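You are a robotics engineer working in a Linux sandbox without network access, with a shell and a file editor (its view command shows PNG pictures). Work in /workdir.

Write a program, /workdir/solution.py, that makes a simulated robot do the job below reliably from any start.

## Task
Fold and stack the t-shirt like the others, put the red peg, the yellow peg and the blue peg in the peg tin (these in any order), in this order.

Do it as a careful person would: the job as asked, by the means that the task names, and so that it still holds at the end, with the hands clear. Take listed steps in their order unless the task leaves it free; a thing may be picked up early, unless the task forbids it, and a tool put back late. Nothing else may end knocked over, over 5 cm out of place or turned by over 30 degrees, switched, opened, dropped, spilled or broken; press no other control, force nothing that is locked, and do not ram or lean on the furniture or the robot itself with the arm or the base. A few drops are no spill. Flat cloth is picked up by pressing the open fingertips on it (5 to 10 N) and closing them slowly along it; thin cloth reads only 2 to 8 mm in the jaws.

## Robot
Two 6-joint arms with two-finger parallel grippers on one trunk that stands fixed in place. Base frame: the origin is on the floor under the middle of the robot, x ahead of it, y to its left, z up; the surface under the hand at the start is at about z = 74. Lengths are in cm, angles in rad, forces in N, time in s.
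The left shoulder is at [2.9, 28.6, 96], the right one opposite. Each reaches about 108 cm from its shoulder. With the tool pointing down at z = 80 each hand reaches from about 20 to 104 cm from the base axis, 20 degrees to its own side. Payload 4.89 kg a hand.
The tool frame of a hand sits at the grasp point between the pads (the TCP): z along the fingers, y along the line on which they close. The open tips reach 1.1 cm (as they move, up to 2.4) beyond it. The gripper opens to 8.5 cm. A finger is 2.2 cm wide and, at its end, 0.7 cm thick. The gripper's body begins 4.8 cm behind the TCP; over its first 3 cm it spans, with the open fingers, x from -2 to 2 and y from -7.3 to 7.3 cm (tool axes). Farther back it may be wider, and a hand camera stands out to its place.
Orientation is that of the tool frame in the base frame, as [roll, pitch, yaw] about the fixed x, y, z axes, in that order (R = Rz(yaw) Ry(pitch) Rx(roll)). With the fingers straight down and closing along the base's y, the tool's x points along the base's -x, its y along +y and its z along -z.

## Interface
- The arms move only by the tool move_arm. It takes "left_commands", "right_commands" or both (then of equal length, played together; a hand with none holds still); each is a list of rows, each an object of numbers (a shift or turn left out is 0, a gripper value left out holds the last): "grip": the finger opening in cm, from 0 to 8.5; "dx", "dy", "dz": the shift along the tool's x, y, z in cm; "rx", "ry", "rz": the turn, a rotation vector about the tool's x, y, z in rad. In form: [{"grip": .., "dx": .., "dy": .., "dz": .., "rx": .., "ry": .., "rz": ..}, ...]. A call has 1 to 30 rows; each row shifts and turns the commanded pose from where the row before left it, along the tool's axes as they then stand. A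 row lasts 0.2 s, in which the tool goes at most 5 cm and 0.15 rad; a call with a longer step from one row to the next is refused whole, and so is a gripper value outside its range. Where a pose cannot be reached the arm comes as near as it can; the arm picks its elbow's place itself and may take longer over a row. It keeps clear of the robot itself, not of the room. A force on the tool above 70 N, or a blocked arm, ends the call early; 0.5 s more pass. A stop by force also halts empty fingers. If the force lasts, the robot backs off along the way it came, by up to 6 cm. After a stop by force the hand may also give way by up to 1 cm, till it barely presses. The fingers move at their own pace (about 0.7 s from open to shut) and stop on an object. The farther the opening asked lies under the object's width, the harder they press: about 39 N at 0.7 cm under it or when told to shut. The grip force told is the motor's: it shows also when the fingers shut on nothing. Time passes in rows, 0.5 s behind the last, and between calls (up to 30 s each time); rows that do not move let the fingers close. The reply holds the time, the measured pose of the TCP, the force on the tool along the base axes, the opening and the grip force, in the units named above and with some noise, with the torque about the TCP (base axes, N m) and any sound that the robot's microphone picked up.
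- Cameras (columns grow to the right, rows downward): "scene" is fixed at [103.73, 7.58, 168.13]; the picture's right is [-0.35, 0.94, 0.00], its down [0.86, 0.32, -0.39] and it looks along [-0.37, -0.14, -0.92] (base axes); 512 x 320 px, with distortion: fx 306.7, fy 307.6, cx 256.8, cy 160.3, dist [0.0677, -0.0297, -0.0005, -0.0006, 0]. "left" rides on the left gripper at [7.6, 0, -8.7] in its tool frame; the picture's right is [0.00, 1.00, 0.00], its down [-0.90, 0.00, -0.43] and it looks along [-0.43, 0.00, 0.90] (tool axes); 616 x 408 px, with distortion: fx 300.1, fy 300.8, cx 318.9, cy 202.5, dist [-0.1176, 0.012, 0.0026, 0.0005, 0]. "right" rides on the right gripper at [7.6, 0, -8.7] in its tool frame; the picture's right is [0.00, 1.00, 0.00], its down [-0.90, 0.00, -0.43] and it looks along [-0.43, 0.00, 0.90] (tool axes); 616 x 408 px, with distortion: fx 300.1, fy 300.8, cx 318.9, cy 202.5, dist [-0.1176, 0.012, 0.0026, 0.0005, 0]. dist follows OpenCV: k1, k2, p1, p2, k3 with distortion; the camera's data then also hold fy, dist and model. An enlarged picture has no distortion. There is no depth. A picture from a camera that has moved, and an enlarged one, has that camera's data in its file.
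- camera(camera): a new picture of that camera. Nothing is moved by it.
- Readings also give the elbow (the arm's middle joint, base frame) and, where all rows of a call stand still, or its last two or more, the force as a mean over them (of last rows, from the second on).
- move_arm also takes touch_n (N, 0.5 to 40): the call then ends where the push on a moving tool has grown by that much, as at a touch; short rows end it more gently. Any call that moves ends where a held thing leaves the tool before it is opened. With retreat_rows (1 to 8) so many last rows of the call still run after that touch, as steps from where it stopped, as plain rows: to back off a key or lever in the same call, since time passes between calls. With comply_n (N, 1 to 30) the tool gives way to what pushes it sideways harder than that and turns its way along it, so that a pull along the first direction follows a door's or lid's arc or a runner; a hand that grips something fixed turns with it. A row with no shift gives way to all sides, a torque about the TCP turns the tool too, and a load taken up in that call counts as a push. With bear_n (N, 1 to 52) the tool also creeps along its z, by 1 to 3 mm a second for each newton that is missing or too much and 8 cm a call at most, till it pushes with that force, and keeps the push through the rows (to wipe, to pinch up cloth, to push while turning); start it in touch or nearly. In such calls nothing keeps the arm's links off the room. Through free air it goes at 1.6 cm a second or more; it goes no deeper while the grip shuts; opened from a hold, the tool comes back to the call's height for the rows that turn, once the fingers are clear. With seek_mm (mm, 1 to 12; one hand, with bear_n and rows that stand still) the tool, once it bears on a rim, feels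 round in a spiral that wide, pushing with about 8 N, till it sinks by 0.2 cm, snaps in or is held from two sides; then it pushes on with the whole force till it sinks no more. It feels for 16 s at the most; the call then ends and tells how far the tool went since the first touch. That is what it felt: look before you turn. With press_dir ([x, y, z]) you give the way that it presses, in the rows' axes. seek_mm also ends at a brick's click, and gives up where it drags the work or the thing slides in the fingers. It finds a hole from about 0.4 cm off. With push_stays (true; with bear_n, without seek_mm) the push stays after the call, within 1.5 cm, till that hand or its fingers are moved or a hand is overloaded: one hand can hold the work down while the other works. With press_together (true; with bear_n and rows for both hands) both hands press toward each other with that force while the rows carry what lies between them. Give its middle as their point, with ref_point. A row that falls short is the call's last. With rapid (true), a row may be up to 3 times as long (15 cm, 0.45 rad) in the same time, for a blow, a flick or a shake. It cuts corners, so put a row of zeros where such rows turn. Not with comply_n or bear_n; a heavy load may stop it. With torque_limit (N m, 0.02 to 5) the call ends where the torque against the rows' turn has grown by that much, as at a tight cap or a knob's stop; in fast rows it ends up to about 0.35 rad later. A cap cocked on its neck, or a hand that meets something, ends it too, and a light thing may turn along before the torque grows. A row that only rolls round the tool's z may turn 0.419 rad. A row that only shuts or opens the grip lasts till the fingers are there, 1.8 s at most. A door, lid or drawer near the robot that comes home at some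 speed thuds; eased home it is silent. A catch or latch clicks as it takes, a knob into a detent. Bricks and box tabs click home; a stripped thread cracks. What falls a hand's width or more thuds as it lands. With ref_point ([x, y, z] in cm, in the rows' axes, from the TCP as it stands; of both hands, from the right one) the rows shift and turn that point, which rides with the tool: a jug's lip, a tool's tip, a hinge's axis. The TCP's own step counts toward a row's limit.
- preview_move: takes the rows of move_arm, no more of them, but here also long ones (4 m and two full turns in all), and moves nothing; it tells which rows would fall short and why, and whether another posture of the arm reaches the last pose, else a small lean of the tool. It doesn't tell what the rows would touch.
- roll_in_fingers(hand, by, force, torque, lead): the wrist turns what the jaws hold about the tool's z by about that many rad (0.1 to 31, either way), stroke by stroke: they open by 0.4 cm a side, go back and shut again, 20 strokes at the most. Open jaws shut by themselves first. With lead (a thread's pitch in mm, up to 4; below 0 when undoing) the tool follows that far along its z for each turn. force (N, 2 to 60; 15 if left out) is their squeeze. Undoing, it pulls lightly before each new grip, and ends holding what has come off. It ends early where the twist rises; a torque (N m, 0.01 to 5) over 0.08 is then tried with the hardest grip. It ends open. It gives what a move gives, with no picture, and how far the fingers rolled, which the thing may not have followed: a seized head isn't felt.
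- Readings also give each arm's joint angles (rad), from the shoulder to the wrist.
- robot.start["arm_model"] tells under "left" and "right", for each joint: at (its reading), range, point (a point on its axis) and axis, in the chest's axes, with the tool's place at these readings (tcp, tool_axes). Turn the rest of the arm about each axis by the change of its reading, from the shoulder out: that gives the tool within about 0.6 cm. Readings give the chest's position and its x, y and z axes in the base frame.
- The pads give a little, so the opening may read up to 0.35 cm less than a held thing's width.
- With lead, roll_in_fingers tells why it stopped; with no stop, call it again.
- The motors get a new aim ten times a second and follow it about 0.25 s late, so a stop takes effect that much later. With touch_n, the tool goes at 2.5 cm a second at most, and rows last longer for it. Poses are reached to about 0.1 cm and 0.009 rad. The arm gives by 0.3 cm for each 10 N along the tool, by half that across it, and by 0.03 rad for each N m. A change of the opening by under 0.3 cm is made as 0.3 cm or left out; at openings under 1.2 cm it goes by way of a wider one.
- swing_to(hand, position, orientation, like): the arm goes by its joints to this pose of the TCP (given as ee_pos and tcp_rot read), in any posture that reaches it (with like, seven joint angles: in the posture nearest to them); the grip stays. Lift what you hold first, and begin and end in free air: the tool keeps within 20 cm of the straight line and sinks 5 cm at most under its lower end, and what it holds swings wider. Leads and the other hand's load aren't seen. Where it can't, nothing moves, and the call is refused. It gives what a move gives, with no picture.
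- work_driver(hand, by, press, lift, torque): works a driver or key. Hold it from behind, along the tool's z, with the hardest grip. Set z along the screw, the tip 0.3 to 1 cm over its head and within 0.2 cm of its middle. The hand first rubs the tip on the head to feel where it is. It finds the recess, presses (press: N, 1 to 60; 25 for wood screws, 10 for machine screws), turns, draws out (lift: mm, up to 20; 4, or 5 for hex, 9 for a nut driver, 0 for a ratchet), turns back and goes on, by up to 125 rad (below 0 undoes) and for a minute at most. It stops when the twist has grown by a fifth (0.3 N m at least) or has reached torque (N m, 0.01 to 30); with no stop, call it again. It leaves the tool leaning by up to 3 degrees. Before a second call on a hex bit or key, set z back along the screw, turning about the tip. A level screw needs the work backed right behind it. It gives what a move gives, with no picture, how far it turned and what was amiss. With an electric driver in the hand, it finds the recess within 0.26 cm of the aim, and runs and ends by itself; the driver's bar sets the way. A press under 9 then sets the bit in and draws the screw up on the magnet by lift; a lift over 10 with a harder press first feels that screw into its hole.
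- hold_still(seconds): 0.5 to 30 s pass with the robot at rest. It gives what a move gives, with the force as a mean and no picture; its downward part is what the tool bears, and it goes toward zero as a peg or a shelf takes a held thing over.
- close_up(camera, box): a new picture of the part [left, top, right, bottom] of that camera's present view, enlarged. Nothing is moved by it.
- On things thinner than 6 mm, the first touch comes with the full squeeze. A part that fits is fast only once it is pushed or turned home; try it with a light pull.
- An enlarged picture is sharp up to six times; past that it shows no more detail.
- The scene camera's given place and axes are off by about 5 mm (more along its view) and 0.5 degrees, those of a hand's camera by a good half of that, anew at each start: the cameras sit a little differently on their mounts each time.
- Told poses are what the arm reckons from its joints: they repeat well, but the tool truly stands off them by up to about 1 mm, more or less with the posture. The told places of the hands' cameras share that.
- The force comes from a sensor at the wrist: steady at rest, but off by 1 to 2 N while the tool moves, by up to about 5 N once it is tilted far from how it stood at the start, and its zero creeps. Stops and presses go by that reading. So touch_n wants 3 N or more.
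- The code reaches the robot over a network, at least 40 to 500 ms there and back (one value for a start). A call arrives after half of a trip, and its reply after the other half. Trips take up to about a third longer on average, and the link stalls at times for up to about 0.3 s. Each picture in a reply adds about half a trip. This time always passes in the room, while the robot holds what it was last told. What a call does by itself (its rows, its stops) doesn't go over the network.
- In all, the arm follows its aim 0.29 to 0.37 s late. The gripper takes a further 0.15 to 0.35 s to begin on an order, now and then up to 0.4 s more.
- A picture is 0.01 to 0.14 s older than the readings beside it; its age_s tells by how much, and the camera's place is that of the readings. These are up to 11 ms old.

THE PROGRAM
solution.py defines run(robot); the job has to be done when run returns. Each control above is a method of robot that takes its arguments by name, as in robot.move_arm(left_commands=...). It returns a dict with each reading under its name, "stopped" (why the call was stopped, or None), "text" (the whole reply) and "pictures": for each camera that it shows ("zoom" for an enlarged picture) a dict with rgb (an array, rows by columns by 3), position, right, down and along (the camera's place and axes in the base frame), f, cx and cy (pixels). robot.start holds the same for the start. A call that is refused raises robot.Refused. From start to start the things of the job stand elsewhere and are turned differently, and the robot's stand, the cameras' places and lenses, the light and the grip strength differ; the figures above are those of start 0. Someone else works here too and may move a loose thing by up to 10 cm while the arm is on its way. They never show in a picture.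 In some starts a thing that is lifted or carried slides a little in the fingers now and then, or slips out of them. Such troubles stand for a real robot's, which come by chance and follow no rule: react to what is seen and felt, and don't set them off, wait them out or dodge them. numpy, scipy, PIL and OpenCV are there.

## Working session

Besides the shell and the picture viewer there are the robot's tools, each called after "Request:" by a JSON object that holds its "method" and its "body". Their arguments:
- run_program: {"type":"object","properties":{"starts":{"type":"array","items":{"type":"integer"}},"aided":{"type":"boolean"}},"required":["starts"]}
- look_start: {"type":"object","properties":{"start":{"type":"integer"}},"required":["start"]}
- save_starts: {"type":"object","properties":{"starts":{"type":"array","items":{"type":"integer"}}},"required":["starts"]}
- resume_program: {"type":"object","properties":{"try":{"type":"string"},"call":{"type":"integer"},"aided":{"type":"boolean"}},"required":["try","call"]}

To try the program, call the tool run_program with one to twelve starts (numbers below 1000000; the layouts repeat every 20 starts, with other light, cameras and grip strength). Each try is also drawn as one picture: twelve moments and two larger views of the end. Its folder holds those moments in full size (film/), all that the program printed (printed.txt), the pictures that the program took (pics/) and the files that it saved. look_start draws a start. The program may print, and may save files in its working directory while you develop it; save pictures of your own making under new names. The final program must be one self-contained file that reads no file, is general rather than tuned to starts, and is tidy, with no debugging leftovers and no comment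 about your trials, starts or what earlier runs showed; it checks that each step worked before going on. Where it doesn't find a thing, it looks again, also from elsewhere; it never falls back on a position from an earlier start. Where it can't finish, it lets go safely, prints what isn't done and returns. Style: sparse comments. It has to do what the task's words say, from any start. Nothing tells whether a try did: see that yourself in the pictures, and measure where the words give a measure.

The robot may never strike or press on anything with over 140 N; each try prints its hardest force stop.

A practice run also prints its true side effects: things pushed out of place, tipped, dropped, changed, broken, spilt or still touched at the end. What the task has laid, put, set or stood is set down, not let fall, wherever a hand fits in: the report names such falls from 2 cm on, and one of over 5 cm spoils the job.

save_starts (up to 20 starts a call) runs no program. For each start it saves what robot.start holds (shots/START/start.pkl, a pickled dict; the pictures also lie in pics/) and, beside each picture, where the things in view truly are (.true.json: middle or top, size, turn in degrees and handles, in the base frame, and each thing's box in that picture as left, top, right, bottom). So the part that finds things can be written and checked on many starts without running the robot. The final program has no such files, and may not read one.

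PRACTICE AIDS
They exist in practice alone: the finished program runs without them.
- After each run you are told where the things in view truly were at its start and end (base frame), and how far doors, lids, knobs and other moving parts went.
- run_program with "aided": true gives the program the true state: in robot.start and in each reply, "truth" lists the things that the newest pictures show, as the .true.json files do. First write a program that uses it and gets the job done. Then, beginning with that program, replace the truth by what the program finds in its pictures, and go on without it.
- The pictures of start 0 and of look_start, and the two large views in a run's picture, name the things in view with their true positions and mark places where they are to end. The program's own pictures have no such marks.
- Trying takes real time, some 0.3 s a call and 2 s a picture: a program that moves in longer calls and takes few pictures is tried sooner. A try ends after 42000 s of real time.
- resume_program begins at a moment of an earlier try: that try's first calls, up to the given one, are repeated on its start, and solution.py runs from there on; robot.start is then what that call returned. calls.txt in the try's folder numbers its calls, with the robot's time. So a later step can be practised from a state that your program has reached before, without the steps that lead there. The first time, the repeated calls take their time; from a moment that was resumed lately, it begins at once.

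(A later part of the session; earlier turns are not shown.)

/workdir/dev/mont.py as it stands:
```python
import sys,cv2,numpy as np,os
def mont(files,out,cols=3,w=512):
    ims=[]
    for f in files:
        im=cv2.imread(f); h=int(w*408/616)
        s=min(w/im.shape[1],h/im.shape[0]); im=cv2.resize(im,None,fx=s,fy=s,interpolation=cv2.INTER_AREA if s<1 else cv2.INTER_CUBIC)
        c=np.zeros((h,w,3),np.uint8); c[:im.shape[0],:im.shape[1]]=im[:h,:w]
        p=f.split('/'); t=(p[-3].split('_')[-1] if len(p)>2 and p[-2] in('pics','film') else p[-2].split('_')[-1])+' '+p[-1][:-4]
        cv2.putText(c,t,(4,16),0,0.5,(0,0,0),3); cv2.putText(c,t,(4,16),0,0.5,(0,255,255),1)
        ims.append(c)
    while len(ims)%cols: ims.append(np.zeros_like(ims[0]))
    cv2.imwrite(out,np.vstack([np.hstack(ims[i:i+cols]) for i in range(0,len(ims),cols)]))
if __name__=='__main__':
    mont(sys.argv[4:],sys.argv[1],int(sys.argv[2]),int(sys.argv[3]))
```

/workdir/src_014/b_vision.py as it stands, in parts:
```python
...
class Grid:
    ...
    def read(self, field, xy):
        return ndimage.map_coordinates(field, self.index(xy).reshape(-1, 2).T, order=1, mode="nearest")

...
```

View /workdir/v/a.png

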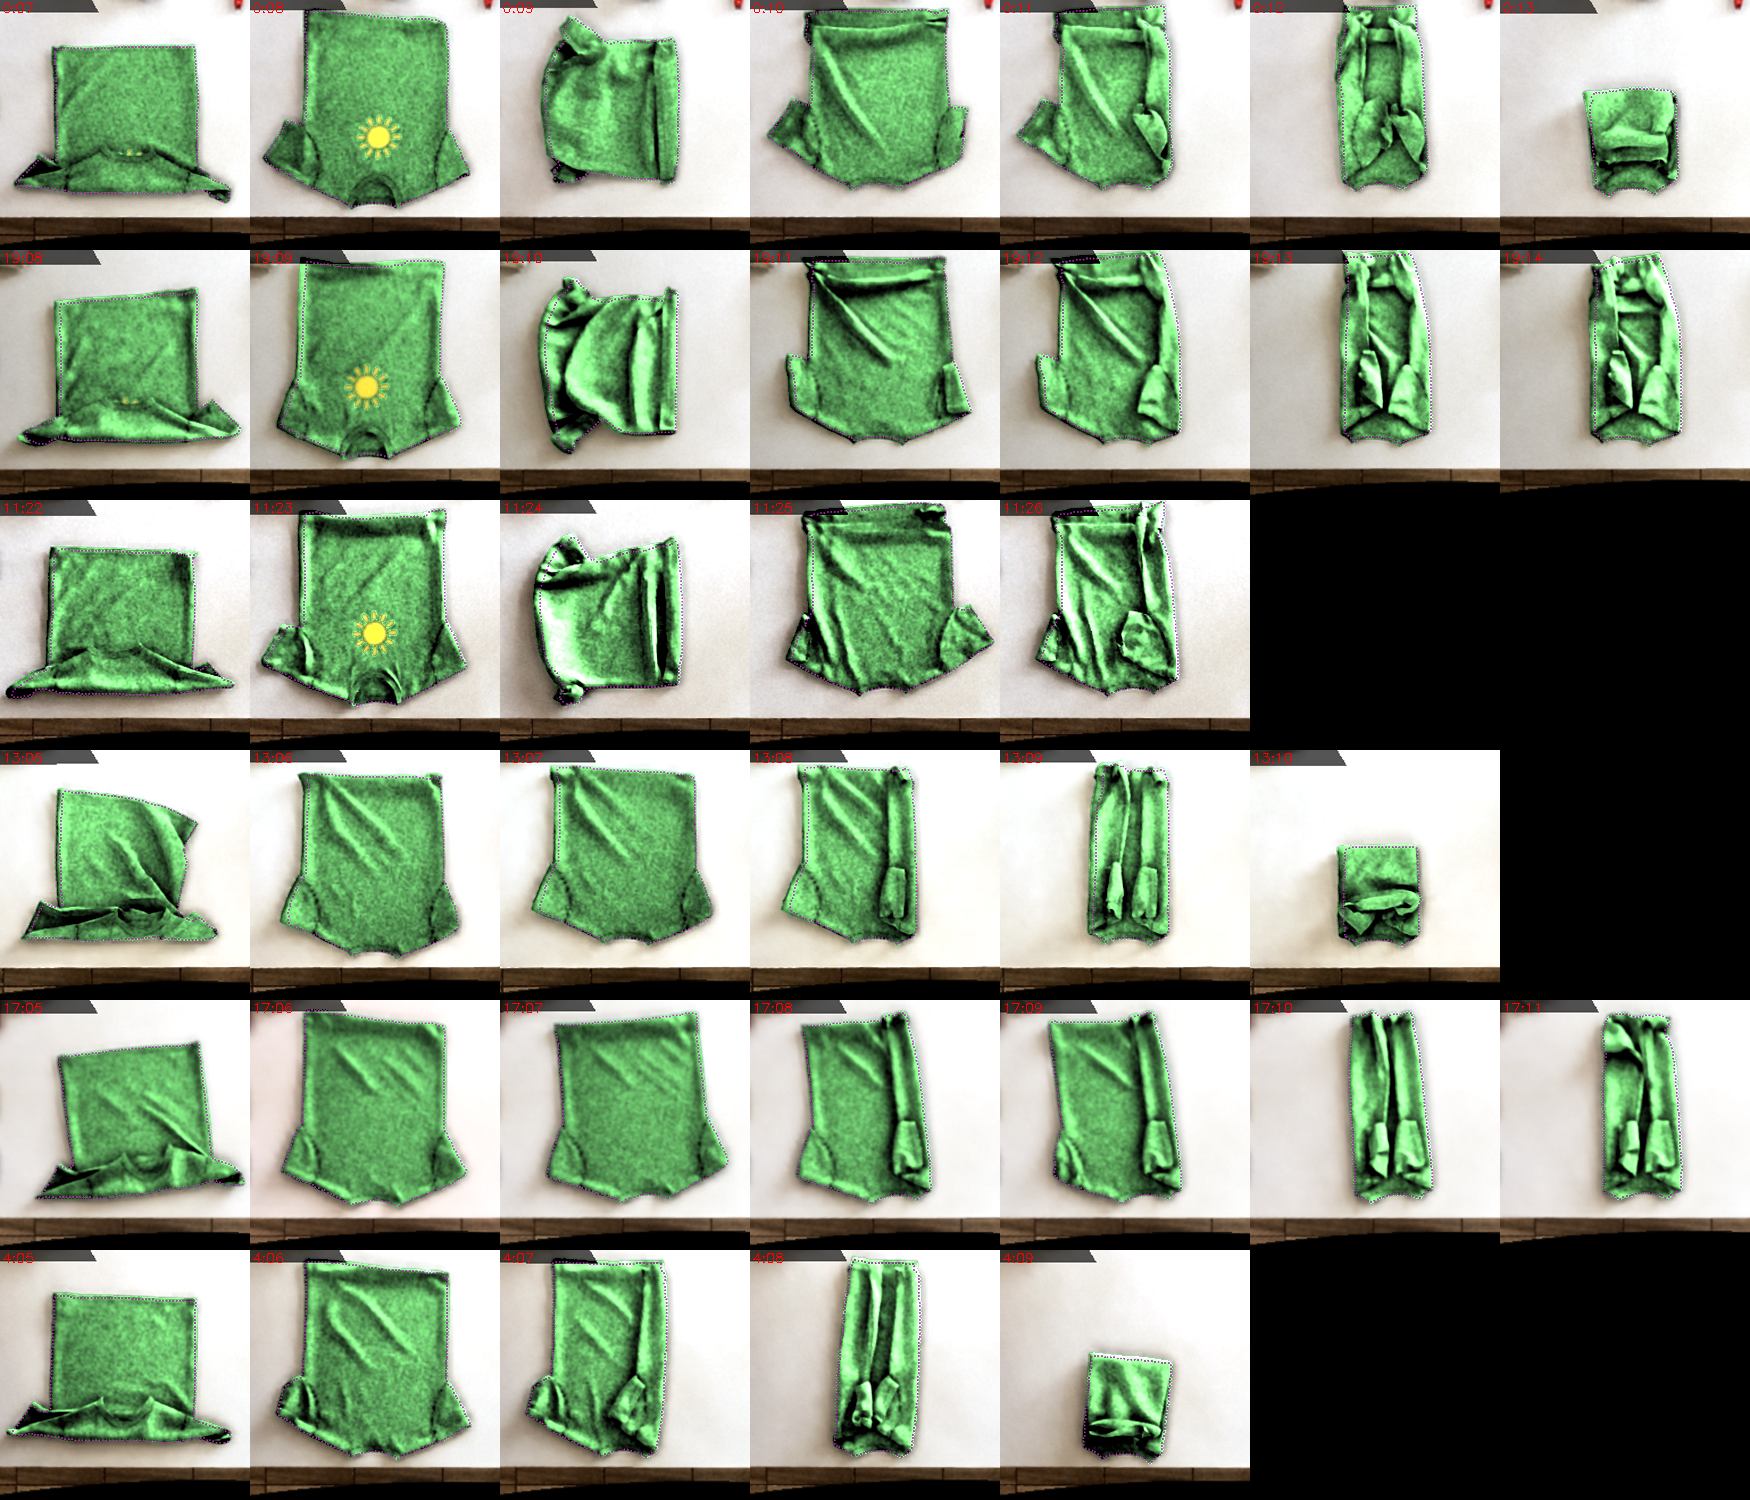

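```bash
cd /workdir && python3 - <<'E'
import re,glob
for d in sorted(glob.glob('runs/01[45]_start*')):
    L=open(d+'/log.txt').read().splitlines()
    for i,l in enumerate(L):
        if l.startswith('strip'):
            out=[]
            j=i+1
            while j<len(L) and not L[j].startswith(('stacked','failed')):
                if L[j].startswith('pinch'):
                    k=j+2
                    out.append('|'+' '.join('/'.join(re.findall(r'g=([\d.]+)',L[m]))+('!' if 'STOP' in L[m] else '') for m in range(k,min(k+(2 if not any(x.startswith("bundle") for x in L[i:j]) else 4),len(L))) if 'move' in L[m]))
                if L[j].startswith('bundle'): out.append(L[j][6:].replace(' top 74.0',''))
                j+=1
            print(d[5:], l[6:].replace(' top 74.0',''), ' '.join(out), L[j][:90].replace(' top 74.0','') if j<len(L) else '')
E
sed -n 160,192p runs/015_start11/log.txt | cut -c1-230
```

```text
014_start10 Box(59.5,-0.9 180deg 43.5x18.2) |0.40/0.28 0.09/0.25!  Box(46.7,-1.2 166deg 25.1x18.6) 0.33 |0.81/0.59 0.65/0.56 0.65/0.53 stacked [-11.4  -8.8] [12.6  9.9] Box(68.2,-25.3 6deg 24.0x18.7) 0.21 0.92 35.44 
014_start12 Box(71.0,-0.6 180deg 42.5x18.2) |0.61/0.71 0.44/0.48  Box(60.1,-0.7 178deg 22.0x18.7) 0.21 |0.67/0.67 0.61/0.67 0.61/0.63 stacked [-11.4 -10. ] [11.6  9.4] Box(66.6,-27.3 0deg 23.0x19.4) 0.20 0.93 40.20 
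014_start14 Box(63.1,-1.0 180deg 42.8x16.5) |0.48/0.65 0.41/0.44  Box(52.0,-1.0 180deg 22.0x16.5) 0.25 |0.59/0.71 0.53/0.71 0.53/0.68 stacked [-12.   -9.3] [10.8  9.3] Box(65.5,-28.2 -19deg 22.6x18.5) 0.36 0.92 34.8
014_start4 Box(63.6,-0.9 177deg 43.2x17.8) |0.36/0.36 0.28/0.25  Box(52.6,-0.3 175deg 22.4x18.1) 0.18 |0.84/0.67 0.76/0.64 0.76/0.64 stacked [-11.3 -10.1] [11.9  9.4] Box(66.4,-24.6 1deg 22.9x19.0) 0.37 0.95 37.72 
014_start5 Box(68.7,-2.3 178deg 42.1x17.6) |0.38/0.28 0.32/0.24  Box(58.0,-1.8 180deg 21.5x18.0) 0.38 |0.66/0.63 0.63/0.59 0.59/0.59 stacked [-10.9  -9.5] [11.5  9. ] Box(72.8,-24.3 24deg 22.2x18.6) 0.46 0.92 35.04
014_start7 Box(62.9,2.7 178deg 43.1x17.4) |0.68/0.27 0.53/0.27  Box(52.1,3.0 177deg 22.7x17.3) 0.23 |0.32/0.56 0.20/0.53 0.20/0.53 stacked [-12.2 -11. ] [11.9  8.9] Box(77.2,-18.9 25deg 23.1x19.6) 0.43 0.91 37.48
015_start0 Box(65.7,-1.5 -177deg 40.3x18.7) |0.44/0.36 0.40/0.36  Box(56.0,-1.9 -178deg 23.1x19.1) 0.30 |0.44/0.52 0.36/0.52 0.36/0.48 stacked [-11.9 -10.4] [11.8 10.9] Box(67.8,-26.3 6deg 23.7x21.4) 0.40 0.92 35.12 
015_start0 Box(62.5,-0.9 -180deg 43.0x17.8) |0.40/0.52 0.40/0.48  Box(51.5,-0.6 -180deg 22.0x18.2) 0.50 |0.40/0.60 0.36/0.56 0.32/0.52 stacked [-11.5 -11. ] [11.7  9.6] Box(68.2,-26.2 -2deg 23.1x19.7) 0.45 0.92 35.04
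015_start11 Box(63.4,-0.9 180deg 43.8x17.2) |0.26/0.29 0.26/0.29  Box(52.4,-1.0 177deg 24.1x17.5) 0.24 |0.64/0.38 0.61/0.32 0.58/0.32 stacked [-11.5 -11.4] [12.7 10. ] Box(63.1,-28.4 8deg 24.1x21.3) 1.52 0.88 37.92 
015_start13 Box(64.1,-1.1 180deg 39.2x16.8) |0.72/0.64 0.68/0.56  Box(55.0,-1.5 180deg 21.5x17.0) 0.50 |0.85/0.75 0.75/0.64 2.48 failed
015_start15 Box(67.6,-1.4 -180deg 43.2x18.2) |0.41/0.29 0.35/0.29  Box(56.5,-1.2 -176deg 22.3x18.6) 0.33 |0.75/0.52 0.67/0.52 2.49/2.52 failed
015_start15 Box(67.4,0.4 177deg 41.8x18.1) |0.64/0.61 0.64/0.43  Box(57.3,1.0 178deg 22.5x18.3) 0.36 |0.61/0.61 0.55/0.55 0.52/0.55 stacked [-12.9 -10.5] [11.1  9.6] Box(66.9,-25.7 16deg 23.8x19.6) 0.28 0.92 36.36
015_start17 Box(64.2,-3.1 -177deg 41.9x17.3) |0.43/0.49 0.35/0.43 |0.35/0.43 0.32/0.41  Box(54.3,-2.7 -179deg 21.9x19.4) 2.12 |0.35/0.65 0.32/0.59 0.32/0.57 stacked [-11.  -10.5] [11.3  8.7] Box(68.4,-26.4 -0deg 21.6x19.2) 0.80 0.92 36.20
015_start19 Box(70.9,-2.6 -180deg 41.8x19.2) |0.32/0.04 3.59/3.63 |0.32/0.23 0.32/0.23  Box(61.5,-2.6 -180deg 23.5x19.8) 0.50 |0.67/0.23 0.63/0.21 0.63/0.17 stacked [-11.7 -12.8] [13.4 11.9] Box(67.7,-29.1 7deg 25.2x24.6) 0.96 0.84 37.20 
015_start19 Box(69.0,0.1 180deg 42.0x18.2) |0.61/0.48 0.57/0.48  Box(58.8,0.1 180deg 22.0x18.8) 0.62 |0.63/0.61 0.61/0.57 0.57/0.53 
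folded side [-2.2 -8. ] [41.5  9.2] [8.3 8.6 8.6 8.9 8.9 9.2 9.2 9.2 9.2 9.2 9.2 9. ] [-6.2 -6.6 -6.6 -6.9 -7.1 -7.3 -7.6 -7.6 -7.3 -7.6 -7.8 -8. ]
strip Box(63.4,-0.9 180deg 43.8x17.2 top 74.0)
  #120 t=245.3 r=2 peek [63.4 -0.9] 28
pinch {left:[83.5 5.1 74.5|-1.57|0.00 -0.10] right:[83.6 -7.4 74.5|1.57|0.00 0.10]}
  #121 t=248.4 r=22 move 7 {left:[83.5 5.1 74.5|-1.57|0.00 -0.10] right:[83.6 -7.4 74.5|1.57|0.00 0.10]} l(e=0.3 g=4.03 F=[0 0 2]) r(e=0.2 g=4.03 F=[ 0 -1  1])
  #122 t=250.6 r=59 move 7 {left:[81.5 5.1 74.5|-1.57|0.00 -0.10] right:[81.6 -7.4 74.5|1.57|0.00 0.10]} l(e=0.2 g=0.26 F=[ 1  0 10]) r(e=0.1 g=0.29 F=[0 0 8])
  #123 t=255.4 r=105 move 20 {left:[46.8 5.3 76.3|-1.57|0.80 -0.10] right:[46.8 -7.4 76.3|1.57|0.80 0.10]} l(e=0.3 g=0.26 F=[1 1 0]) r(e=0.2 g=0.29 F=[ 1  1 -1])
  #124 t=258.9 r=45 move 6 {left:[43.9 5.7 88.1|-1.57|0.40 -0.05] right:[43.9 -7.8 88.1|1.57|0.40 0.05]} l(e=0.2 g=2.43 F=[ 0  0 -1]) r(e=0.3 g=2.37 F=[ 0  0 -1])
  #125 t=261.7 r=6 move 6 {left:[55.5 16.0 125.0|0.00|-0.00 0.00] right:[55.5 -16.0 125.0|0.00|-0.00 0.00]} l(e=0.3 g=8.51 F=[0 0 0]) r(e=0.3 g=8.51 F=[0 0 0])
  #126 t=261.7 r=1 look left truth [[47.3, 3.6, 74.9], [45.9, -7.5, 75.7], [46.4, -4.7, 75.3], [48.1, 1.3, 75.6]] neck [41.5, 0.7, 74.2] open 0.28 top 80.1
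  #127 t=261.7 r=1 look right
cloth 392 0.00 [52.7 -1.1] map09
bundle Box(52.4,-1.0 177deg 24.1x17.5 top 74.0) 0.24
  #128 t=261.7 r=2 peek [52.4 -1. ] 20
  #129 t=265.4 r=6 move 6 {left:[48.0 45.0 112.0|0.00|0.00 0.00] right:[66.1 -54.6 106.0|-0.21|0.00 0.00]} l(e=0.2 g=8.51 F=[0 0 0]) r(e=0.1 g=8.51 F=[0 0 0])
  #130 t=265.4 r=1 look right
pinpoint the pile Box(66.1,-54.6 8deg 22.0x18.1 top 77.2)
dock Box(62.4,-27.8 8deg 22.0x18.1 top 78.0)
  #131 t=267.6 r=5 move 5 {left:[48.0 45.0 112.0|0.00|0.00 0.00] right:[66.1 -54.6 77.4|0.14|0.00 0.00]} l(e=0.2 g=8.00 F=[0 0 0]) r(e=0.1 g=8.03 F=[0 0 0])
  #132 t=272.4 r=22 move 20 {right:[62.4 -27.3 77.4|0.14|0.00 0.00]} r(e=1.0 g=8.13 F=[ 1 -5  8])
  #133 t=273.6 r=7 move 2 {right:[62.5 -27.6 84.1|0.14|0.00 0.00]} r(e=0.2 g=8.51 F=[-1 -1  0])
  #134 t=275.0 r=4 move 3 {left:[48.0 45.0 112.0|0.00|0.00 0.00] right:[62.4 -27.8 106.0|0.25|0.00 0.00]} l(e=0.2 g=8.51 F=[0 0 0]) r(e=0.3 g=8.51 F=[ 0 -1  0])
  #135 t=275.0 r=1 look right blue [62.7, -27.6, 77.1] 6.0/0 yellow [64.0, -27.9, 75.0] 4.0/0
pinpoint the pile Box(62.5,-27.7 7deg 22.0x18.1 top 77.2)
pinch {left:[64.3 5.2 74.3|-1.63|-0.00 -0.00] right:[63.5 -8.6 74.3|1.51|0.00 0.00]}
  #136 t=277.5 r=16 move 7 {left:[64.3 5.2 74.3|-1.63|-0.00 -0.00] right:[63.5 -8.6 74.3|1.51|0.00 0.00]} l(e=0.2 g=4.51 F=[0 0 6]) r(e=0.2 g=4.54 F=[-1  0  7])
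  #137 t=280.2 r=77 move 7 {left:[62.0 5.4 74.3|-1.63|-0.00 -0.00] right:[61.2 -8.5 74.3|1.51|0.00 0.00]} l(e=0.4 g=0.64 F=[-1  0 11]) r(e=0.4 g=0.38 F=[ 0 -1 11])
  #138 t=285.8 r=296 move 24 {left:[76.0 -18.8 102.7|-1.45|0.23 -0.20] right:[77.7 -33.1 102.7|1.69|0.00 0.00]} l(e=0.4 g=0.61 F=[ 0  0 -1]) r(e=0.3 g=0.32 F=[ 0  0 -1])
  #139 t=285.8 r=35 peek truth [[76.7, -21.8, 86.8], [74.0, -35.4, 87.6], [77.0, -30.1, 84.3], [76.3, -23.9, 87.0]] neck [80.7, -23.8, 80.5] open 0.1 top 104.1
  #140 t=289.7 r=290 move 14 {left:[52.0 -21.7 80.3|-1.45|0.79 0.10] right:[53.7 -36.0 80.3|1.69|0.58 0.07]} l(e=0.3 g=0.58 F=[0 1 0]) r(e=0.2 g=0.32 F=[ 1  1 -1])
  #141 t=292.3 r=59 move 6 {left:[49.1 -22.1 92.1|-1.45|0.40 0.05] right:[51.5 -36.3 92.7|1.69|0.29 0.04]} l(e=0.4 g=2.56 F=[ 0  1 -1]) r(e=0.2 g=2.59 F=[ 0  0 -1])
  #142 t=294.6 r=5 move 8 {left:[48.0 45.0 112.0|0.00|0.00 0.00] right:[62.5 -27.7 108.0|0.25|0.00 0.00]} l(e=0.3 g=8.51 F=[0 0 0]) r(e=0.2 g=8.51 F=[0 0 0])
  #143 t=294.6 r=2 look right truth [[67.3, -22.0, 79.8], [66.9, -37.3, 78.4], [70.8, -30.7, 78.8], [67.3, -24.2, 79.8]] neck [74.3, -24.7, 77.9] open 0.31 top 81.4
```

```bash
cd /workdir && R=runs/015_start; python3 dev/mont.py v/a.png 4 470 ${R}11/pics/{149,158}_zoom.png ${R}11/pics/{178,180,182,184}_right.png $(ls ${R}13/pics/*_zoom.png) $(ls ${R}15/pics/*_zoom.png) ${R}19/pics/{325,333,345}_zoom.png  ${R}0/pics/{316,318,320}_right.png
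```

```text
(no output)
```

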